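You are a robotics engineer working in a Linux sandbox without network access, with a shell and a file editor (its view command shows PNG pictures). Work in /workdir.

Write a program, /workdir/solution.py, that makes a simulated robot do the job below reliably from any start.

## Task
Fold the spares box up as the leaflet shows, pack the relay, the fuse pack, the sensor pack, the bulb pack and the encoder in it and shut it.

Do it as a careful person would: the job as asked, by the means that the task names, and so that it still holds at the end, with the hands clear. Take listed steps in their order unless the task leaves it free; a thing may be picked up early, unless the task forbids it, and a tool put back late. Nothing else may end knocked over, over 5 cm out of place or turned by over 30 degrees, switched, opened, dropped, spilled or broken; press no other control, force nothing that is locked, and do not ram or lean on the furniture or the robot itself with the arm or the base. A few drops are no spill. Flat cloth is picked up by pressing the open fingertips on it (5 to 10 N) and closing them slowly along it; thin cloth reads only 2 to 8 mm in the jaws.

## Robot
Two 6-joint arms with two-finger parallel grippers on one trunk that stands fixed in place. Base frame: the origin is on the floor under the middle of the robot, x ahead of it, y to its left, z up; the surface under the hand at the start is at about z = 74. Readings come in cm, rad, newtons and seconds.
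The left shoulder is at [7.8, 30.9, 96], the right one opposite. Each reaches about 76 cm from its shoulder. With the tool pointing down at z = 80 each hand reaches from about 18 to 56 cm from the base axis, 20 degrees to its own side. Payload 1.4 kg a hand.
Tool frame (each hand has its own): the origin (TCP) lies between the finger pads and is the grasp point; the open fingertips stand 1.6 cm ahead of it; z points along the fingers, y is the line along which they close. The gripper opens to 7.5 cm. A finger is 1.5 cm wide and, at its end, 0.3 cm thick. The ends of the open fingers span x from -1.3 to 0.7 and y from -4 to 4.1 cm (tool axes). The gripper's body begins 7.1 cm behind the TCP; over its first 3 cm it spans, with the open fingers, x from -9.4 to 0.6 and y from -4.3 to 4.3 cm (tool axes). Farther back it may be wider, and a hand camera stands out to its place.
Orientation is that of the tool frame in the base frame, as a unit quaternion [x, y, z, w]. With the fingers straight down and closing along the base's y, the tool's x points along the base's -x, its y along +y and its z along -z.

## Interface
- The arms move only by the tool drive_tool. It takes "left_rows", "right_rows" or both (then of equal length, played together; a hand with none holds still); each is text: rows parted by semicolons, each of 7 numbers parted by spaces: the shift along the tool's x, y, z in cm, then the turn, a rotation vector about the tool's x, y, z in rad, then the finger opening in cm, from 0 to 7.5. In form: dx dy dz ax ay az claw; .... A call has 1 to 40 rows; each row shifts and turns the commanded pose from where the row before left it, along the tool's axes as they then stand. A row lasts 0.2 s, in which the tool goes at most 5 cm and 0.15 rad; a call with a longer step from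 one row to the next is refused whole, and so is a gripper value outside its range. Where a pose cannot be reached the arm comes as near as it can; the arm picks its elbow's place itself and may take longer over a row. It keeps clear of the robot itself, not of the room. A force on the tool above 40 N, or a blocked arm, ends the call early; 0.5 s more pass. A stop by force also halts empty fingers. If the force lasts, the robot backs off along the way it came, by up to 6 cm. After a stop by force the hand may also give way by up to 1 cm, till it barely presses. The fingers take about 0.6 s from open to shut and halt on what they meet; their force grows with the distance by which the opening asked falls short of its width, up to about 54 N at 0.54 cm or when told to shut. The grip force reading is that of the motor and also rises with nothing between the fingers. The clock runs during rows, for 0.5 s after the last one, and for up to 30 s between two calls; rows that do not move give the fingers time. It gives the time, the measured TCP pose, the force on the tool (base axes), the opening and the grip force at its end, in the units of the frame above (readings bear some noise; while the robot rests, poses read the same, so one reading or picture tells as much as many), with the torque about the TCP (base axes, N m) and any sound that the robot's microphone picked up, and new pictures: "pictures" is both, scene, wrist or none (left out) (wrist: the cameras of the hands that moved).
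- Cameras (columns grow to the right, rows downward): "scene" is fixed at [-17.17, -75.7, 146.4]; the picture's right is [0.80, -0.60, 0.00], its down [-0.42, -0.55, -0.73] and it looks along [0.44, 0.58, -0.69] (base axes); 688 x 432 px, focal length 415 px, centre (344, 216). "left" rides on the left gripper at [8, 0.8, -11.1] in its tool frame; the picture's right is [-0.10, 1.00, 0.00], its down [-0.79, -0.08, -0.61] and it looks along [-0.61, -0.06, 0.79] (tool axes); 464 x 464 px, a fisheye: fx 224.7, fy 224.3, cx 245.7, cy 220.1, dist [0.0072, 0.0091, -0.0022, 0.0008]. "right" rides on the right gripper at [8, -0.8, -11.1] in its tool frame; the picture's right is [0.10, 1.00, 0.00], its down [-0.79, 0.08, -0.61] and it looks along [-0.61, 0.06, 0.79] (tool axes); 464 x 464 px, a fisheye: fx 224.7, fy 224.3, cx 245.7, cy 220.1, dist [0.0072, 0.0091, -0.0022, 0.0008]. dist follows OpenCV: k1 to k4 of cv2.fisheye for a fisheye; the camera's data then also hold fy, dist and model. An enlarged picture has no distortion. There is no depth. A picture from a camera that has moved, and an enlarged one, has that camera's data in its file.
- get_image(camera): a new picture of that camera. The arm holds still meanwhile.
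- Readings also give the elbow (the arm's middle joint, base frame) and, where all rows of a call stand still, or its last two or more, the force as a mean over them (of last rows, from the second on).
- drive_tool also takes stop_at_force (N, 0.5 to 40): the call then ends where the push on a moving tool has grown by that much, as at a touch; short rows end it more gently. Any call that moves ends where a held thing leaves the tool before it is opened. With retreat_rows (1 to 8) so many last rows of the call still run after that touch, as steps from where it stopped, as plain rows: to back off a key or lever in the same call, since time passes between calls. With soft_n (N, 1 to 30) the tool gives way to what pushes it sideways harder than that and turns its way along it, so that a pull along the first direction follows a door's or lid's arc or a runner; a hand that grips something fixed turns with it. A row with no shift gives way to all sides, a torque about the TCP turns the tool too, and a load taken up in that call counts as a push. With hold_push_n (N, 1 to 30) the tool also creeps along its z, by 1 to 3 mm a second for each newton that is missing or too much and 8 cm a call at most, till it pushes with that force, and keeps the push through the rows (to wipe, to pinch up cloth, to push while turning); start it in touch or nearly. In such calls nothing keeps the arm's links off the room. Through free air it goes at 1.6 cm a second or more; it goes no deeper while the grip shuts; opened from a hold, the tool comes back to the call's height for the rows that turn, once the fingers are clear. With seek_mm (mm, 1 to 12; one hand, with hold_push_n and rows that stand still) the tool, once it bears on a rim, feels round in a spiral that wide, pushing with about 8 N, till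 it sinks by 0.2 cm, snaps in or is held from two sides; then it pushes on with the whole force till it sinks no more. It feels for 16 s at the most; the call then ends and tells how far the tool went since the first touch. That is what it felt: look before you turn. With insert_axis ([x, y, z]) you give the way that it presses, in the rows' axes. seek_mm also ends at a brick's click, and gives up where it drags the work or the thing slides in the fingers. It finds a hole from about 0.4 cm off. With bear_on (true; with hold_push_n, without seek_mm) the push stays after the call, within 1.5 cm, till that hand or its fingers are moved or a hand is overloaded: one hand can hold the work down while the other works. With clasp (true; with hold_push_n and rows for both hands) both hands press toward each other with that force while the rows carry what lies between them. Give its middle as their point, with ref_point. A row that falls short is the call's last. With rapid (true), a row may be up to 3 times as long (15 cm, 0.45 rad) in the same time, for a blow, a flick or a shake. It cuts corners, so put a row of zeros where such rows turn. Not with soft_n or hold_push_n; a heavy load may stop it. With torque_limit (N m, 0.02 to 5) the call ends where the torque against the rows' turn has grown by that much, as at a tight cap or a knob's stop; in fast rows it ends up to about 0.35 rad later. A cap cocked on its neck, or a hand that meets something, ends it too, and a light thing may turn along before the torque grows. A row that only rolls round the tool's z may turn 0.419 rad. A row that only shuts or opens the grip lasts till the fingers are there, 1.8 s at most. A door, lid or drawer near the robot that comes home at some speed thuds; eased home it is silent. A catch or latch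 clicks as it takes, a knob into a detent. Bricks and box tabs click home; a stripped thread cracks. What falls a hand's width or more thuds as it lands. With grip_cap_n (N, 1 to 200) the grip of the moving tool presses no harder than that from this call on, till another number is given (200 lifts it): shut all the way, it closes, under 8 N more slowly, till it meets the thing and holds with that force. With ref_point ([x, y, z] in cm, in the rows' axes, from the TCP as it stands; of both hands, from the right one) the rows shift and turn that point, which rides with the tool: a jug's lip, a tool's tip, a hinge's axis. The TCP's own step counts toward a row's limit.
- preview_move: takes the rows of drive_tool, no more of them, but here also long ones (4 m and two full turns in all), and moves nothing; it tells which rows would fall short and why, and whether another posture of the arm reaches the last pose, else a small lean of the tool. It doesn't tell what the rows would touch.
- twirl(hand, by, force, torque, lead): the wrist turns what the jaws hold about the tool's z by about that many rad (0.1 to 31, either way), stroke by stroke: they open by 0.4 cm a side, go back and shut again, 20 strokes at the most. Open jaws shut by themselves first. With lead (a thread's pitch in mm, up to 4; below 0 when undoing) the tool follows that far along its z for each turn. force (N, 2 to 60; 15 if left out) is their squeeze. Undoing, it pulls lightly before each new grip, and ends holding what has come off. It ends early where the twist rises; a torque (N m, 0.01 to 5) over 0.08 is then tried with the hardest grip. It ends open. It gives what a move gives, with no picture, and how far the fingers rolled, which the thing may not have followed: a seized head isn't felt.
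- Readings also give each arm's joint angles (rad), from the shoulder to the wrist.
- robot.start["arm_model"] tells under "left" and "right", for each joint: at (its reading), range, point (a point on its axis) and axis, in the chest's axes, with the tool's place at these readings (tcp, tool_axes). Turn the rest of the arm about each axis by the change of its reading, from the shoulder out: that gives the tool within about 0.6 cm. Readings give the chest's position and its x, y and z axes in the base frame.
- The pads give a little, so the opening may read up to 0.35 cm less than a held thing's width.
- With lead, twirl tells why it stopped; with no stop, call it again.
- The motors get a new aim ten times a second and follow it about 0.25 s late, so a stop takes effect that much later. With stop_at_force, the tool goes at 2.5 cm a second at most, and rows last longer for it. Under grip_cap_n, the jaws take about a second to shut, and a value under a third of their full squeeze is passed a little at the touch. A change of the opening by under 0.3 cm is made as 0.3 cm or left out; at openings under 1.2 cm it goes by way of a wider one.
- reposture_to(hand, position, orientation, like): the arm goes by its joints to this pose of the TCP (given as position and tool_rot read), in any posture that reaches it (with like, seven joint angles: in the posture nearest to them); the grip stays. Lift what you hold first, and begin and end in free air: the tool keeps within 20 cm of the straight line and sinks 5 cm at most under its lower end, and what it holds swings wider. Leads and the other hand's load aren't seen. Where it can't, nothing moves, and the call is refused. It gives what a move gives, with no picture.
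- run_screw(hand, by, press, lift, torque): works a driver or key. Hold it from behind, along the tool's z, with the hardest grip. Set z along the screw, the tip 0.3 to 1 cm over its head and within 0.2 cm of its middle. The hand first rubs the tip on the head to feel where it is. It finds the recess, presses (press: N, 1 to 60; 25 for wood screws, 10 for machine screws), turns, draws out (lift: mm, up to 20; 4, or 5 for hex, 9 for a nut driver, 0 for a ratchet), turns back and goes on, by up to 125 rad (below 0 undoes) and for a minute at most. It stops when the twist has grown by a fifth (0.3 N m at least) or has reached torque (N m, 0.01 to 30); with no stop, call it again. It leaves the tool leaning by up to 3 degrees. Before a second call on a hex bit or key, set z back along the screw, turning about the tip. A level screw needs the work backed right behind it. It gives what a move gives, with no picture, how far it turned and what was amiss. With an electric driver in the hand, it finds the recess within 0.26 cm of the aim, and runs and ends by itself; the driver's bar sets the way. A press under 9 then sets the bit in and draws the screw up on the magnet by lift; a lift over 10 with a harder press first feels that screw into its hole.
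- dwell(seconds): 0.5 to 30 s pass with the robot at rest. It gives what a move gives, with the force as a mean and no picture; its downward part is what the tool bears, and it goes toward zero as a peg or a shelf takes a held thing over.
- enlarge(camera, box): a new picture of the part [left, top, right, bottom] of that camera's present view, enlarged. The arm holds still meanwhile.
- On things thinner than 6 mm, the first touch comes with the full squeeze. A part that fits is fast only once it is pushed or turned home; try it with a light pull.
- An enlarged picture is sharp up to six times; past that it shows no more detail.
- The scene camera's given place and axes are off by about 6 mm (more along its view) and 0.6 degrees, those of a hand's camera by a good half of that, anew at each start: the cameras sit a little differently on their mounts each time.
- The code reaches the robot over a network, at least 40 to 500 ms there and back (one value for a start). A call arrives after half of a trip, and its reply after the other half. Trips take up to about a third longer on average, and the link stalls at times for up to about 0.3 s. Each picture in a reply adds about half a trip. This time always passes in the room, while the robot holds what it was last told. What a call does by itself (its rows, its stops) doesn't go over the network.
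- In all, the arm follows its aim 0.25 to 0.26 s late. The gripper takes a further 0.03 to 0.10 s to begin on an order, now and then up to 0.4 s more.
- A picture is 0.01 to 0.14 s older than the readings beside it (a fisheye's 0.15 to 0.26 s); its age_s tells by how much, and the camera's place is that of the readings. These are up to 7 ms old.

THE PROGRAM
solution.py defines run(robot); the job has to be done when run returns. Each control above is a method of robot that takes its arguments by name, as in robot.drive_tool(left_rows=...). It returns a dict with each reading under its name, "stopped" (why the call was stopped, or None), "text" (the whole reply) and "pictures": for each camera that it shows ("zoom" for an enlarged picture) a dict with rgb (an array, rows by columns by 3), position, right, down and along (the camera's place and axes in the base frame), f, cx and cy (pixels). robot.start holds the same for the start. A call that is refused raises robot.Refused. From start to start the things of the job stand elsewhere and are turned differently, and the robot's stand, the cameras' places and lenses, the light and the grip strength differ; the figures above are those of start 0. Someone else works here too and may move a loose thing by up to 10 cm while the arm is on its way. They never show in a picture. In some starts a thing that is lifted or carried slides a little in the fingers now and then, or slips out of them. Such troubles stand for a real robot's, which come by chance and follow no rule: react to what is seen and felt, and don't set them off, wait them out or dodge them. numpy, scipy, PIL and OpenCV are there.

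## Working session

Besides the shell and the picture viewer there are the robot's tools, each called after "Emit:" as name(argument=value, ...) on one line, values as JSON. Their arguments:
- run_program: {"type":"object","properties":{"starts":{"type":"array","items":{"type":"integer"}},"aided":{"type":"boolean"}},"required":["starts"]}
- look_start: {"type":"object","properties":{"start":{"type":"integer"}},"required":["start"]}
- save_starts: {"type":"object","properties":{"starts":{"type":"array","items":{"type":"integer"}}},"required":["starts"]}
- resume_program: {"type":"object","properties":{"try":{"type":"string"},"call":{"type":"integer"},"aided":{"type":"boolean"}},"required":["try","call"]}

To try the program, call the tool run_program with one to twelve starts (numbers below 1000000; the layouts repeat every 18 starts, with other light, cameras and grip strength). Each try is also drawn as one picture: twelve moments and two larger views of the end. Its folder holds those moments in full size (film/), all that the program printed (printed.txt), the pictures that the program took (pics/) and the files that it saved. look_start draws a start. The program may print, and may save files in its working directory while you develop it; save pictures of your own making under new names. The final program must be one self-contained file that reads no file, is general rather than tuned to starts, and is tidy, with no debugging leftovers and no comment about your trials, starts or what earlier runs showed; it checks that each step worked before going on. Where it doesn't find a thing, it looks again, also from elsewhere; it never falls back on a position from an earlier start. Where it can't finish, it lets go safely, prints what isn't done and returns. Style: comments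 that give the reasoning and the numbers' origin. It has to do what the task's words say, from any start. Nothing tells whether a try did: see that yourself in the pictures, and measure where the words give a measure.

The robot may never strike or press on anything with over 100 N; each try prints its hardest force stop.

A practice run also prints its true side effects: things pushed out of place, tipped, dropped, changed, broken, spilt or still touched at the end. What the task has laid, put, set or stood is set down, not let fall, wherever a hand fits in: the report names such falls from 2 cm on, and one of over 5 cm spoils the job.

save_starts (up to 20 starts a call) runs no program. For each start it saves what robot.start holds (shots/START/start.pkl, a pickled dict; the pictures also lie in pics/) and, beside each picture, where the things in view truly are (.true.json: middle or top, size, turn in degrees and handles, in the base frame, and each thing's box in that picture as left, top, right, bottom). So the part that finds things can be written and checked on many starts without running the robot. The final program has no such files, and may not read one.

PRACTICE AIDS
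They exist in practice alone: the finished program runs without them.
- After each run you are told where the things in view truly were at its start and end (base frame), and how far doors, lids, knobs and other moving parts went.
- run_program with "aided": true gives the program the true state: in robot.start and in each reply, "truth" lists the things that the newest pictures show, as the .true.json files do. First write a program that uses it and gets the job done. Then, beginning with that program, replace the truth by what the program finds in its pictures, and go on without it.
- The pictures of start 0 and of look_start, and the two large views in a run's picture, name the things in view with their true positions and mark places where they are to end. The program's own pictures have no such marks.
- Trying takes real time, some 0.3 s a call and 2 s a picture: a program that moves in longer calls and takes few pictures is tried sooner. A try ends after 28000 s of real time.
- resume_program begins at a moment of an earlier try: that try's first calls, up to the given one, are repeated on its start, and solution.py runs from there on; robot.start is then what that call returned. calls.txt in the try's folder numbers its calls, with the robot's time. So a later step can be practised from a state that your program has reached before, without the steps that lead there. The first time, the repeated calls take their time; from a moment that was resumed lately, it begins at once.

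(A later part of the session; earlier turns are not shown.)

```bash
cd /workdir; cat src/h_ways.py
```

```text
# ---------------------------------------------------------------------------------------------------- ways to work
SIDES = ["right side", "left side"]
FRONT = ["front", "top", "inner", "right tab", "left tab"]
ROLLED = FRONT + ["right front ear", "left front ear"]
END = TIP - .3 * X                     # the middle of the shut fingers' end, which is 1.5 by 0.6 cm


class Way:
    """One way to do a step: the hand, and its key poses and openings in the frame of the box or item. The hand has to
    keep off the box but for the panels in `ignores`. It bears with `force`, or with `least` if it can't do more, on
    the points in `stands`, which need the table under them."""
    cost, force, least, stands, ignores = 0.0, 0.0, 0.0, np.zeros((1, 3)), []
    sweeps = []                        # angles that the creases pass, at which the box must not meet the hand that holds it
    shared = None                      # how many of the key poses that hand stays for, if not for all


def combinations(kind, *fixed, **choices):
    """A way for each combination of the choices, which also serves as its key."""
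    ways = []
    for values in itertools.product(*choices.values()):
        ways.append(kind(*fixed, **dict(zip(choices, values))))
        ways[-1].key = (kind.__name__, *values)
    return ways


def bearing(deg):
    """Unit vectors in a crease's frame, at these angles up from the flat panel."""
    return np.stack([cos(deg), 0 * cos(deg), sin(deg)], -1)


def strip(wall, top, up, bend, out):
    """The point `out` cm along the panel beyond a wall and its top, with the wall at `up` and the rest bent by `bend`."""
    return wall * bearing(up) + top * bearing(up + bend / 2) + out * bearing(up + bend)


class Astride(Way):
    """A hand astride a crease, `station` cm from its middle, closing across it. `sign` says which way round the hand
    is, and `lean` how far it leans along the crease. The crease's frame has x out along the flat panel and z up."""
    CHOICES = dict(hand=HANDS, sign=[1, -1], lean=[-30, -15, 0, 15, 30])

    def __init__(self, name, hand, station, sign, lean):
        self.name, self.hand, self.sign, self.lean, self.cost = name, hand, sign, lean, abs(lean) / 30
        k = NAMES.index(name)
        out, along = np.cross(Z, AXIS[k]), station + 22 * ("wing" in name)
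        self.frame = pose(np.column_stack([out, np.cross(Z, out), Z]), PIVOT[k] + abs(AXIS[k]) * along)

    def finger(self, opening, side):
        """The tip of the outer (1) or inner (-1) finger, in the tool frame."""
        return TIP + np.asarray(side * self.sign * opening / 2)[..., None] * Y

    def at(self, tilt, opening, x, z, side=-1):
        """The pose with that finger's tip at (x, z) of the crease's frame. A positive tilt raises the outer finger."""
        R = turn(Y, -np.asarray(tilt, float)) @ turn(X, self.lean) @ frame(-Z, self.sign * Y)
        place = np.asarray(x)[..., None] * X + (np.asarray(z)[..., None] + .5 * abs(sin(self.lean))) * Z
        return self.frame @ placed(R, place, self.finger(np.asarray(opening, float), side))


class Fold(Astride):
    """One finger pins the card inside the crease, the other works the flap from outside, up to a tilt of `tilt`.
    The two creases of the front wall's top bend as one."""
    force, least = 26.0, 20.0          # with less, the flap levers the pinned panel off the table
    GAP = .6                           # between the outer pad and the flap's edge, for the hand to come down
    HOOKS = 27                         # the angle from which the flap's edge slides up a closing pad (friction 0.5)

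    def __init__(self, box, name, hand, station, sign, lean, tilt):
        super().__init__(name, hand, station, sign, lean)
        self.creases, outer = ("top,inner", "inner") if name == "top" else (name, name)
        x = np.arange(3, 6, .02)
        self.length = x[_inside(NAMES.index(outer), apply(self.frame, x[:, None] * X)) > 0].max()
        self.angle, self.tilt = box[self.creases], tilt
        self.inset = min(5.6, OPEN - self.GAP - self.length * max(cos(self.angle), 0))
        self.cost += (49 - tilt) / 15 if self.angle < self.HOOKS else abs(42 - tilt) / 15
        # To reach the edge of a flat flap, the outer finger goes down on the table. The pad begins 0.5 cm from the
        # finger's corner on the side of the tool's -x, so a lean to that side lifts the pad off the edge.
        self.level = -3.5 * (self.angle < 10)
        self.cost += (self.angle < 10) * (2.5 if sign * lean > 0 else .5 * bool(lean))
        # The last pose is for a look at the flap's inner face: from straight above, a standing flap is seen edge-on.
        self.openings, over = np.array([OPEN, OPEN, 6, 3, OPEN, OPEN]), max(self.length * sin(self.angle), 2) + 2.5
        self.poses = self.at([-2, -2, tilt / 2, tilt, tilt, tilt / 2], self.openings, -self.inset, [over, .15, .15, .15, .15, 7])
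        self.stands = apply(self.frame, [[-self.inset, 0, 0], [0, 0, 0]])
        self.ignores = list(itertools.compress(NAMES, CARRIES[NAMES.index(name)]))


class Hold(Astride):
    """A grip on both faces of a standing wall, `height` cm up and leaning out by `slant` degrees: to draw the box over
    the table, or to hold it down with that wall upright. If there is a `sway`, a last pose leans it out by that much."""

    def __init__(self, name, hand, station, sign, lean, force=0.0, height=2.2, slant=0, sway=0):
        super().__init__(name, hand, station, sign, lean)
        self.openings, self.force, self.least = np.array([5, 5, 0, 0][:3 + bool(sway)]), force, .6 * force
        slants = np.array([slant, slant, slant, sway])
        out = height * sin(slants) + [.8, .8, 0, 0] if name != "front" else -.34
        self.poses = self.at(-slants, 0, out, np.array([6.5, height, height, height]))[:len(self.openings)]
        self.ignores, self.stands = ROLLED if name == "front" else [name], apply(self.frame, [[-1, 0, 0]]) * (force > 0)


class Nudge(Hold):
    """A grip on a wing of the raised lid that leans it in."""

    def __init__(self, box, name, hand, station, sign, lean):
        super().__init__(name, hand, station, sign, lean, sway=-16)
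        self.poses = inv(box.base) @ box.panels()[NAMES.index("lid")] @ self.poses


class Pinch(Hold):
    """A grip on a front ear that draws it back to 0.3 cm beyond its place."""

    def __init__(self, name, hand, station, sign, lean):
        super().__init__("front", hand, station if "right" in name else -station, sign, lean)
        self.poses = pose(p=-.3 * Y) @ self.poses


class Press(Way):
    """Shut fingers that press on a spot by the lowest corner of their end, to pin the box while the other hand works.
    They lean out from the arm's foot and to one side, and are rolled from the middle of the wrist's range."""
    CHOICES = dict(hand=HANDS, lean=[-15, 0, 15, 30, 42], side=[-32, -16, 0, 16, 32], roll=[-90, -45, 0, 45, 90])

    def __init__(self, arms, base, force, spot, hand, lean, side, roll):
        self.hand, self.force, self.least, self.stands, self.openings = hand, force, .6 * force, np.array([spot]), np.zeros(2)
        self.ignores = ROLLED if spot[2] > 1 else []
        self.out = base[:3, :3].T @ unit((apply(base, spot) - arms[hand].foot) * [1, 1, 0])
        R = turn(self.out, side) @ turn(np.cross(self.out, Z), lean) @ frame(-Z, -self.out) @ turn(Z, roll)
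        self.point = END - np.clip(8 * R[2], -1, 1) * [.75, .3, 0]
        self.poses = placed(R, self.stands + [[0, 0, 6], [0, 0, 0]], self.point)
        # The nearer to the box's middle, the less the box tends to turn about the fingers.
        self.cost = norm(self.stands[0]) / 8 + np.hypot(lean, side) / 40


class Seat(Way):
    """Shut fingers press on the top of the rolled wall, with the 1.5 cm of their ends across it."""
    force, least, ignores = 24.0, 18.0, ROLLED

    def __init__(self, hand, station, sign, lean):
        self.hand, self.stands, self.openings, self.cost = hand, np.array([[station, -7.7, 4.95]]), np.zeros(2), abs(lean) / 20
        self.poses = placed(turn(Y, lean) @ frame(-Z, sign * Y), self.stands + [[0, 0, 5], [0, 0, 0]], END)


class Poke(Way):
    """Shut fingers push an ear round while the other hand holds the box. They lean back so that only their tips
    touch it, low down: a push at its top would tip the side wall in and jam the ear on the card under it, or later
    bend the wall out. `facing` is the angle from the push to the tool's x at first; the hand follows a share of the turn.
    Where room is short it starts with only a `part` of its lean, since the first degrees take little force."""
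    CHOICES = dict(hand=HANDS, facing=range(-150, 181, 30), share=[1, .66, .33, 0], part=[1, .35])
    RADIUS, HEIGHT = 4.3, 1.7

    def __init__(self, box, name, hand, facing, share, part):
        self.name, self.hand, self.ignores = name, hand, [name]
        side = PARENT[NAMES.index(name)]
        mirror = np.r_[np.sign(OUTLINE[NAMES.index(name)].mean(0)), 1]
        way = lambda deg: (cos(deg)[:, None] * Y - sin(deg)[:, None] * X) * mirror
        self.angles = e = np.arange(-27, 151, 3.0)
        ahead, off = way(e + 90), facing + (share - 1) * e
        # Over their last 3.2 cm the fingers widen by 1.3 cm on their backs and by 1.9 cm on the side of the tool's -x.
        lean = 5 + atan(np.hypot(1.3 * sin(off), 1.9 * np.minimum(cos(off), 0)), 3.2)
        R = turn(np.cross(ahead, Z), lean * np.interp(e, [0, 33], [part, 1])) @ frame(-Z, way(e + 90 + off))
        clear = CARD / 2 + np.hypot(.75 * cos(off), .3 * sin(off))
        tips = [9.65, 7.82, self.HEIGHT] * mirror + self.RADIUS * way(e) - clear[:, None] * ahead
        # On a side wall that leans out, the ear rises as it turns in; tips that got under it would lever the wall down.
        leaning = about(PIVOT[side], AXIS[side], np.clip(box.angles[side], 72, 90) - 92)
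        self.path, self.ahead = placed(R, apply(leaning, tips), END), rotate(leaning, ahead)
        self.claws, self.points = 0 * e, np.tile(END, (len(e), 1))
        self.pushes = np.interp(e, [-8, 15, 150], [0, 1, 2.6])[:, None] * self.ahead
        keys = self.path[np.searchsorted(e, [-27, 0, 30, 63, 105, 150])]
        self.poses = np.concatenate([raised(keys[:1], 6), keys, raised(keys[3:4], 6)])
        self.openings, self.cost = np.zeros(len(self.poses)), lean.mean() / 25 + 1.5 * (1 - part)


class Roll(Astride):
    """A fingertip gets under the raised edge of the front strip, pushes it up till the wall stands, and bends the inner
    wall over and down. The other finger then meets it from outside the front wall."""
    WALL, TOP, INNER = 4.79, .68, 4.67
    ignores, sweeps = FRONT, [{"front": 90, "top": half, "inner": half} for half in (15, 30, 45, 60)]

    def __init__(self, box, hand, station, sign, lean, tilt):
        super().__init__("front", hand, station, sign, lean)
        # A strip that is bent far gives by 24 degrees more before the wall rises, and its edge would slip off the finger.
        rest, rise = np.clip(box["top,inner"], 0, 150), np.arange(np.clip(box["front"] - 6, 0, 84), 90, 3)
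        sprung = box["front"] > 30 and rest > 82
        first = rest if sprung else min(rest + np.interp(rest, [28, 42], [0, 24]), 150)
        self.angles = bend = np.r_[first + 0 * rise, np.linspace(first, 180, int((180 - first) / 3) + 1)]
        up, self.bent = np.r_[rise, np.full(len(bend) - len(rise), 90)], len(rise)
        # The edge rides on the finger's back, which is 22 degrees steeper than the finger, till the strip is steeper still.
        edge, back = strip(self.WALL, self.TOP, up, bend, self.INNER), 112 + tilt
        # The top's two creases lie so close that a push far out bends only the weaker one, and the tabs then hang too
        # high. So the tip goes to 1.8 cm from them till the top is bent: at once if there is room under the edge, else
        # when the wall stands, since friction from sliding there in the rise would bend the top instead of the wall.
        overlap = np.clip((edge[0, 2] - .8) / sin(back), 1.47, 2.1)
        overlap = np.minimum(np.interp(bend - first, [0, 30], [overlap, 2.85]), np.interp(bend, [110, 145], [2.85, 1.47]))
        tips = edge - overlap[:, None] * bearing(np.maximum(up + bend, back)) + .3 * bearing(np.maximum(up + np.minimum(bend, 120), back) - 90)
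        tips[:, 2] = np.maximum(tips[:, 2], .35)
        tilts = np.maximum(np.interp(bend, [0, 60, 90, 160], [tilt, max(tilt, -46), max(tilt, -37), 0]) + up - 90, tilt)
        # The outer fingertip stays 1 cm below the front wall's top. Once the push on the strip is downward, it has to
        # hold that wall against the ears, or the strip would come to lie on them.
        outside = (np.where(up < 90, .15, np.interp(bend, [55, 90], [1, .15])) - (tips * bearing(up - 90)).sum(1)) / np.maximum(sin(up - tilts), .3)
        below = ((tips * bearing(up)).sum(1) - 3.8) / np.maximum(-cos(up - tilts), .1)
        widest = np.maximum((tips[:, 2] - 2.5) / sin(-tilt), outside * (bend > 90))          # it keeps 2.5 cm off the table
        self.claws = np.clip(np.minimum(np.maximum(outside, below), widest), 0, OPEN)
        # While the edge rides on the finger, friction lifts it, and that needs a push along the strip.
        # A strip that is steep already needs less of it, and would fold under it.
        along = np.interp(up + bend, [back, back + 25], [4 * np.interp(first, [30, 50], [1, .4]), -.5])
        rising = (np.interp(up + bend, [first, first + 9], [-.5, 1.8])[:, None] * bearing(up + bend + 90) -
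                  along[:, None] * bearing(up + bend / 2) + np.interp(first, [45, 90], [0, 3.5]) * bearing(up + 90))
        start = tips[0] + 1.5 * bearing(max(up[0] + first, 90) - 90)
        if sprung:
            # A wall that has sprung open half-way is pushed up by the outer finger, with the inner one out of the way.
            tilts[:self.bent], self.claws[:self.bent] = tilt, OPEN
            tips[:self.bent] = 3.2 * bearing(rise) + .15 * bearing(rise - 90) + OPEN * bearing(180 + tilt)
            rising, start = np.interp(up, [up[0], 90], [0, 5])[:, None] * bearing(up + 90), tips[0] + 2.5 * X
        inward, down = (np.interp(bend, [0, 15, 45, 90, 115, 150, 180], f)
                        for f in ([1.5, 3.5, 3.5, 3, 3, 2.2, 1.5], [0, 0, 2, 7, 7.5, 5.5, 4]))
        self.pushes = rotate(self.frame, np.where(up[:, None] < 90, rising, -np.c_[inward, 0 * bend, down]))
        self.path, self.points = self.at(tilts, self.claws, tips[:, 0], tips[:, 2]), self.finger(self.claws, -1)
        self.ahead = rotate(self.frame, bearing(up + bend + 90))
        claw, now = min(self.claws[0] + 2.5 * (first > 60), OPEN), strip(self.WALL, self.TOP, box["front"], rest, self.INNER)
        entry = self.at(tilts[0], claw, max(now[0] + 2, start[0]), np.array([max(now[2], start[2], 3) + 3, start[2]]))
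        keys = np.r_[0, self.bent // 2, np.linspace(self.bent, len(bend) - 1, 5).astype(int)]
        self.poses = np.concatenate([entry, self.path[keys], self.at([10], 0, -.34, 1.8)])
        self.openings, self.cost = np.r_[claw, claw, self.claws[keys], 0], self.cost + (50 + tilt) / 20


class Raise(Hold):
    """A grip on the lid's flap or one of its wings, which swings the lid and the back wall up as one piece."""
    ANGLE = 56

    def __init__(self, box, name, hand, station, sign, lean):
        super().__init__(name, hand, station, sign, lean)
        swing = lambda deg: about(PIVOT[NAMES.index("back")], X, deg)
        self.angles = np.arange(self.ANGLE, min(box["back"], 40), -1.5)[::-1]
        self.path, self.claws, self.points = swing(self.angles) @ self.poses[2], 0 * self.angles, np.tile(TIP, (len(self.angles), 1))
        # A slight pull along the lid keeps its own crease straight.
        self.ahead, self.pushes = rotate(swing(self.angles), Z), rotate(swing(self.angles), [0, 2, 3])
        self.rest = swing(.6 * (self.ANGLE - 14)) @ self.poses[2]
        self.poses = np.concatenate([inv(box.base) @ box.panels()[NAMES.index("lid")] @ self.poses, self.path[[len(self.path) // 2, -1]]])
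        self.openings = np.r_[self.openings, 0, 0]


class Shut(Astride):
    """The outer finger gets under the raised lid, pushes it up and bends it over the box. From ALONE degrees on, its
    push holds the box down by itself. The flap, whose crease can't be set beyond 90 degrees, would land on the front
    wall at LANDS degrees, so from NEAR on the inner finger stands before it, ready to tuck it in."""
    WALL, LID, LEVER, ALONE, NEAR, LANDS = 4.84, 15.32, 11, 51, 69, 77
    ignores, shared, sweeps = NAMES, 7, [{"back": 90, "lid": lid} for lid in (20, 32, 44, ALONE + 3)]

    def __init__(self, box, hand, station, sign, lean, tilt):
        super().__init__("back", hand, station, sign, lean)
        alone = box["back,lid"] > 90 + self.ALONE - 4      # a lid that has stayed this far down is met from above
        first, rise = np.clip(box["lid"], 0, (self.NEAR if alone else self.ALONE) - 3), np.arange(np.clip(box["back"], 0, 84) - 3, 90, 3)
        self.angles = bend = np.r_[first + 0 * rise, np.arange(90, first, -1.5)[::-1]]
        up, self.bent = np.r_[rise, np.full(len(bend) - len(rise), 90)], len(rise)
        edge, slope = strip(self.WALL, 0, up, bend, self.LID), up + bend
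        # The lid's edge rides on the finger's pad till the lid is the steeper of the two.
        inset = np.interp(slope, [50, 90], [2.2, self.LID - self.LEVER])
        self.tips = edge - inset[:, None] * bearing(np.maximum(slope, 90 + tilt)) + .2 * bearing(slope - 90)
        tilts = np.interp(slope - 90, [0, 35, 50, 75, 84], [tilt, max(tilt, -34), -20, -5, -10])
        self.claws = np.full(len(bend), OPEN)
        self.path, self.points = self.at(tilts, OPEN, self.tips[:, 0], self.tips[:, 2], 1), self.finger(self.claws, 1)
        self.ahead = rotate(self.frame, bearing(slope + 90))
        self.pushes = 2 * self.ahead
        last = [self.tuck(self.NEAR, OPEN), self.tuck(self.LANDS + 3, 4), self.path[-1]]
        if alone:
            self.shared, self.poses = 0, np.array([raised(self.path[0], 8), self.path[0], *last])
        else:
            entry = raised(self.path[:1], -.5) @ pose(p=[[0, 0, -9], [0, 0, -2]])
            self.poses = np.array([*entry, *self.path[np.r_[0, self.bent // 2, self.bent, np.searchsorted(bend, [33, self.ALONE])]], *last])
        self.openings = np.r_[np.full(len(self.poses) - 2, OPEN), 4, OPEN]
        self.cost += (50 + tilt) / 20

    def tuck(self, lid, opening):
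        """The outer finger on the lid at this angle, and the hand tilted so that the inner one just clears the front wall:
        a push high on the flap would press the lid down instead of bending the flap."""
        x, _, z = self.tips[np.searchsorted(self.angles, lid)]
        return self.at(np.interp(lid, [self.NEAR, self.LANDS + 3], [19, 14]), opening, x, z, 1)


class Carry(Way):
    """A grip on an item, across its width or its length, with `spare` cm more opening than it needs. The hand leans
    only about the line along which it closes, so that both fingertips stay equally low, 0.45 cm over the table."""
    stands = NOTHING

    def __init__(self, item, hand, lengthwise, lean, spare):
        self.hand, self.width, self.cost = hand, item.size[1 - lengthwise], abs(lean) / 30 + lengthwise + (3 - spare) / 2
        heights = .45 + .75 * abs(sin(lean)) + .8 * cos(lean) + np.array([7.5, 3, 0])
        self.poses = placed(turn(Z, 90 * lengthwise) @ turn(Y, lean) @ frame(-Z, X), np.outer(heights, Z), END - .8 * Z)
        self.openings = np.full(3, min(self.width + spare, OPEN))


class Rake(Press):
    """Shut fingers press on an item that no grip can get at, and slide it by `shift`."""
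    CHOICES = dict(hand=HANDS, lean=[-20, 0, 20, 45, 54, 62], side=range(-48, 49, 16), roll=range(-90, 91, 45))

    def __init__(self, arms, item, shift, **slant):
        super().__init__(arms, item.T, 6.0, (0, 0, item.size[2]), **slant)
        self.shift, self.ignores = shift, []
        # The hand comes in from the side that the item is to go to, where there is room.
        self.poses, self.openings = pose(p=np.outer([.5, 0, 1, 1], shift)) @ self.poses[[0, 1, 1, 0]], np.zeros(4)
        self.stands = np.array([1.4 * self.shift])
```

```bash
cd /workdir; cat src/i_plan.py src/k_main.py
```

```text
# ---------------------------------------------------------------------------------------------------- planning
Plan = namedtuple("Plan", "way holder place cost")


class Planner:
    """Chooses among the ways to do a step, and among the places that the box or an item could be taken to."""
    FOOTING = 4.5                      # a step may shift the box by some cm, so its weight keeps this far from the table's edge

    def __init__(self, hands):
        self.hands, self.spurned = hands, []             # the keys of the ways that have failed

    def blame(self, way):
        """What a way pays for failures: 2 for each of its own, and less for those of ways that differ in some choices."""
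        return sum(2 * np.prod([1 if a == b else .2 if isinstance(a, str) else .6 for a, b in zip(key, way.key)])
                   for key in self.spurned if key[0] == way.key[0])

    def costs(self, ways, bases, margin=5):
        """[way, place]: low for a plain way with stiff postures, far from the joints' stops and near where the arm is;
        infinite if it comes within `margin` degrees of a stop, meets the room, can't push hard enough or would bear on air."""
        table, chunk = np.full((len(ways), len(bases)), np.inf), 1 + 20000 // max(len(bases), 1)
        for h, arm in self.hands.arm.items():
            own = [k for k, way in enumerate(ways) if way.hand == h]
            for some in (np.array(own[k:k + chunk]) for k in range(0, len(own), chunk)):
                poses, stands, force, least = (np.array([getattr(ways[k], name) for k in some]) for name in ("poses", "stands", "force", "least"))
                cost = np.array([ways[k].cost + self.blame(ways[k]) for k in some])
                w, b = np.nonzero((lookup(self.hands.room.inland, apply(bases[:, None], stands[:, None])) > 1).all(-1))
                for key in (1, -2):                      # two key poses rule out most pairs
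                    fits = arm.room(arm.solve(bases[b] @ poses[w, key])) > margin
                    w, b = w[fits], b[fits]
                    fits = (self.hands.room.gap(apply((bases[b] @ poses[w, key])[:, None], PALM[:, :3])) > PALM[:, 3]).all(1)
                    w, b = w[fits], b[fits]
                q = arm.solve(bases[b, None] @ poses[w])
                room, soft = arm.room(q).min(1), arm.softness(q[:, 1:]).max(1)
                total = cost[w] + 10 / np.maximum(room, 4) + (soft * force[w] / 10) ** 2 + .2 * norm(q[:, 0] - self.hands.joints(h))
                table[some[w], b] = np.where((room > margin) & (soft * least[w] < arm.LEAD), total, np.inf)
        return table

    def ranked(self, ways, base, margin=5):
        """The ways that are possible at this place, cheapest first."""
        costs = self.costs(ways, base[None], margin)[:, 0]
        return [ways[k] for k in np.argsort(costs) if costs[k] < np.inf]

    def postures(self, way, base):
        """The way's postures and openings, and its aims too: the robot keeps those off itself, and a push puts them
        some cm aside."""
        arm = self.hands.arm[way.hand]
        q = arm.solve(base @ way.poses)
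        return np.vstack([q, q + arm.give(q, -way.force * Z, TIP)]), np.tile(way.openings, 2)

    def gap(self, way, base, litter=NOTHING, box=None):
        """The least room that a way leaves to the room, the litter, the box (at `base` unless given) and the joints' stops."""
        arm, (q, openings) = self.hands.arm[way.hand], self.postures(way, base)
        cloud = np.vstack([(box or Box(base, self.hands.box.angles)).cloud(way.ignores), litter])
        centres, radii = arm.balls(q, openings)
        return min((to_platform(centres) - radii).min() - 1, (np.minimum(q - arm.low, arm.high - q).min() - .02) * 20,
                   self.hands.clearance(way.hand, q[:len(q) // 2], way.openings, cloud[cloud[:, 2] > TABLE + .6], tips=False).min())

    def mate(self, way, holders, costs, base, litter, spare):
        """The number of the cheapest holder that keeps 1.5 cm from the working arm, and off the panels that it moves.
        Holders that don't fit at this place at all get an infinite cost."""
        arm, fit = self.hands.arm[OTHER[way.hand]], [k for k in np.argsort(costs) if costs[k] < np.inf and holders[k].hand != way.hand]
        centres, radii = self.hands.arm[way.hand].balls(*(part[:way.shared] for part in self.postures(way, base)))
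        centres, radii = centres.reshape(-1, 3), np.tile(radii + 1.2 + spare, len(centres))
        gap = lambda c, r, centres, radii: (cdist(c.reshape(-1, 3), centres) - radii).min(1).reshape(c.shape[:-1]) - r
        still = list(itertools.compress(NAMES, ~CARRIES[NAMES.index(way.name)]))
        swept = np.vstack([Box(base, self.hands.box.angles).bent(angles).cloud(still) for angles in way.sweeps] + [np.zeros(3)])
        for first in range(0, min(len(fit), 600), 100):
            some = np.array(fit[first:first + 100])
            c, r = arm.balls(arm.solve(base @ np.array([holders[k].poses[-1] for k in some])), 0)
            free = gap(c, r, centres, radii).min(1) > 0
            for k in some[free][gap(c[free], r, swept, 0).min(1, initial=np.inf) > 0][:12]:
                if self.gap(holders[k], base, litter) < spare:
                    costs[k] = np.inf
                    continue
                balls = arm.balls(*self.postures(holders[k], base))
                if gap(*balls, centres, radii).min() > 0 and (not way.shared or gap(*balls, swept, 0).min() > 0):
                    return k
        return None

    def choose(self, ways, holders, bases, effort=0, litter=NOTHING, allowed=lambda place: True, spare=.3):
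        """The best way and place that leave `spare` cm of room, with a way for the other hand to hold the box if
        `holders` are given."""
        margin = 3 + 7 * spare             # near the end of the reach, a cm moves a joint by some 7 degrees
        own, second = self.costs(ways, bases, margin) + effort, {}
        rank = own.copy()
        if holders:                        # a sample of the holders tells roughly how well each place can be held
            some = holders[::1 + len(holders) * len(bases) // 200000]
            rough = self.costs(some, bases, margin)
            for h in HANDS:
                rank[[w.hand == h for w in ways]] += rough[[w.hand != h for w in some]].min(0, initial=np.inf)
        budget = 2500
        while budget > 0 and np.isfinite(rank.min(initial=np.inf)):
            w, b = np.unravel_index(rank.argmin(), rank.shape)
            rank[w, b], budget = np.inf, budget - 1
            rank[w] += .05                 # so that one hopeless way, or place, doesn't use up all the tries
            rank[:, b] += .02
            if self.gap(ways[w], bases[b], litter) < spare:
                continue
            if not allowed(b):
                rank[:, b] = np.inf
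                continue
            if not holders:
                return Plan(ways[w], None, b, own[w, b])
            if b not in second:
                second[b] = self.costs(holders, bases[b:b + 1], margin)[:, 0]
            k = self.mate(ways[w], holders, second[b], bases[b], litter, spare)
            if k is not None:
                return Plan(ways[w], holders[k], b, own[w, b] + second[b][k])
            budget -= 20
            rank[w] += .15
        return None

    def grips(self, walls=SIDES, force=0.0, height=2.2, stations=(-3, 0, 3), sway=0):
        # The locked front leaves a side 3 degrees of play, and one that is left leaning in would catch the lid's wing.
        box = self.hands.box
        return combinations(Hold, name=[n for n in walls if box[n] > 50], hand=HANDS, station=stations, sign=[1, -1],
                            lean=range(-36, 37, 12), force=[force], height=[height], slant=[4 * (box["front"] >= 80)], sway=[sway])

    def sweep(self, goal):
        """The ground that the box covers on its way to `goal`."""
        box = self.hands.box
        cloud = np.vstack([Box(base, box.angles).cloud() for base in blend(box.base, goal, np.linspace(0, 1, 7))])
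        return cloud[cloud[:, 2] < TABLE + 5.5] * [1, 1, 0] + TABLE * Z

    def footing(self, bases):
        """How far the box's base and its centre of weight are from the table's edge, were it at these places."""
        box = self.hands.box
        return np.min([lookup(self.hands.room.inland, apply(bases, p)) for p in (np.zeros(3), apply(inv(box.base), box.cloud().mean(0)))], 0)

    def places(self, litter):
        """Where the box can be drawn to by a standing wall, beginning with where it is: the places, the effort for
        each, and a function that gives the grip for one of them."""
        room, box = self.hands.room, self.hands.box
        grips = [way for way in self.ranked(self.grips(), box.base) if self.gap(way, box.base, litter) > .3][:60]
        # Only while the box lies about crosswise before the robot can the hands get at all of its parts.
        steps = np.array(list(itertools.product(np.arange(26, 51, 1.5), np.arange(-27.5, 11, 2.5), range(-35, 36, 7))))
        steps -= [*box.base[:2, 3], wrapped(2 * heading(box.base)) / 2]
        moved = lambda d: pose(turn(Z, heading(box.base) + d[:, 2]), box.base[:3, 3] + d * [1, 1, 0])
        rim, cloud = (apply(inv(box.base), p) for p in (apply(box.panels()[RIM_PANEL[::3]], RIM[::3]), box.cloud()))
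        # The box's weight stays well on the table, and on its way it keeps 1.5 cm from all that has to stay.
        steps = steps[self.footing(moved(steps)) > 6]
        least = min(1.5, room.gap(apply(box.base, rim)).min())
        for part in (1, .75, .5, .25):
            steps = steps[room.gap(apply(moved(part * steps)[:, None], rim)).min(1) >= least - (part < 1) * .5]
        cost = np.maximum(self.costs(grips, moved(steps)), self.costs(grips, moved(steps / 2))) + self.costs(grips, box.base[None])
        effort = norm(steps * [1, 1, .3]) / 12 + .2 * cost.min(0, initial=np.inf) + .4 * np.maximum(9 - self.footing(moved(steps)), 0)
        low, way = cKDTree(cloud[cloud[:, 2] < 5.5] * [1, 1, 0]), inv(np.array([moved(part * steps) for part in np.linspace(1, .2, 5)]))
        for item in self.hands.loose:
            met = low.query(apply(way, item.T[:3, 3]) * [1, 1, 0], distance_upper_bound=9)[0].min(0) < item.size[0] / 2 + 2
            effort[met] += 20 if item.stuck else 1.2
        keep = np.isfinite(effort)
        bases, cost = np.concatenate([box.base[None], moved(steps[keep])]), cost[:, keep]

        def grip(place):
            ends = blend(box.base, bases[place], [.5, 1])
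            return next((grips[k] for k in np.argsort(cost[:, place - 1])[:8]
                         if cost[k, place - 1] < np.inf and min(self.gap(grips[k], base, litter) for base in ends) > .5), None)

        return bases, np.r_[0 if self.footing(box.base) > self.FOOTING else np.inf, effort[keep]], grip

    def spots(self, item, zone=NOTHING):
        """Poses on the table at which an item lies clear of everything, and a cost for each: it is better off far from
        the box and the `zone`, with 1.5 cm more room than it needs, and where several pictures have shown bare table."""
        room, p = self.hands.room, GRID[::4, ::4].reshape(-1, 3)
        p = p[np.min([norm((p - arm.foot)[:, :2]) for arm in self.hands.arm.values()], 0) < 68]
        apart = lambda cloud: cdist(p[:, :2], cloud[:, :2]).min(1, initial=np.inf) - item.size[0] / 2
        free = apart(np.vstack([self.hands.box.cloud(), zone]))
        spare = np.min([lookup(room.inland, p) - 2.5, lookup(room.to_things, p) - 4, lookup(room.to_tall, p) - 5.5,
                        free - 1.8, apart(self.hands.litter(item)) - 2], 0)
        effort = np.maximum(15 - free, 0) / 4 + 2 * (lookup(room.to_doubt, p) < 4) + 3 * np.maximum(1.5 - spare, 0)
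        return pose(turn(Z, np.arange(0, 360, 45.0)[:, None]), p[spare > 0]).reshape(-1, 4, 4), np.tile(effort[spare > 0], 8)

    def carries(self, item):
        return combinations(Carry, item, hand=HANDS, lengthwise=[0, 1] if item.size[1] < item.size[0] < 6 else [0],
                            lean=[-47, -40, -30, -15, 0, 15, 30, 40, 47], spare=[3, 1.6])

    def landing(self, item, way, goals, costs, boxed):
        """The number of the cheapest goal at which this grip can set the item down. In the box the fingers need room
        only to let go; on the table, to take the item again."""
        parting, litter = Carry(item, *way.key[1:-1], spare=1 if boxed else 3), self.hands.litter(item)
        return next((k for k in np.argsort(costs)[:120]
                     if costs[k] < np.inf and self.gap(parting, goals[k], litter, self.hands.box) > (-.1 if boxed else 1)), None)

    def transfer(self, item, goals, effort=0, boxed=False):
        """The best grip that can take the item up and set it down at one of the goals: the way, its turn against the
        item, and the goal. A pack that is gripped up to 18 degrees askew turns square as the fingers close."""
        box, litter, grips = self.hands.box, self.hands.litter(item), self.carries(item)
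        yaws = np.arange(0, 360, 15.0) if item.name == "encoder" else np.array([0, 180, 18, -18, 162, 198.0])
        turns = pose(turn(Z, yaws))
        up = self.costs(grips, item.T @ turns, 3) + (item.name != "encoder") * (yaws % 180 > 0)
        grips, up = list(itertools.compress(grips, np.isfinite(up).any(1))), up[np.isfinite(up).any(1)]
        down = self.costs(grips, goals, 5 if boxed else 10) + effort
        for g in np.argsort(up.min(1, initial=np.inf) + down.min(1, initial=np.inf)):
            s = next((k for k in np.argsort(up[g]) if up[g, k] < np.inf and self.gap(grips[g], item.T @ turns[k], litter, box) > .1), None)
            t = None if s is None else self.landing(item, grips[g], goals, down[g], boxed)
            if t is not None:
                return grips[g], turns[s], goals[t]
        return None

    def by_way(self, item, slots):
        """A transfer to a spot on the table from which another grip can take the item on to one of the slots."""
        grips, (goals, effort) = self.carries(item), self.spots(item)
        grips = [way for way, costs in zip(grips, self.costs(grips, slots, 8)) if self.landing(item, way, slots, costs, True) is not None]
        costs = self.costs(grips, goals, 10) + effort / 3
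        best = costs.min(0, initial=np.inf)
        good = [k for k in np.argsort(best)[:600] if self.landing(item, grips[costs[:, k].argmin()], goals[[k]], best[[k]], False) == 0] if grips else []
        return self.transfer(item, goals[good], best[good])


def run(robot):
    job = Job(robot)
    steps = job.steps()
    try:
        while steps:
            steps[0][1]()
            steps.pop(0)
    except Failed as failure:
        print("Not done: %s; %s." % (", ".join(name for name, _ in steps), failure))
    if not steps and job.hands.clicks < 2:
        print("Not sure: the front wall's tabs were not both heard to click home.")
    job.hands.retire()
```

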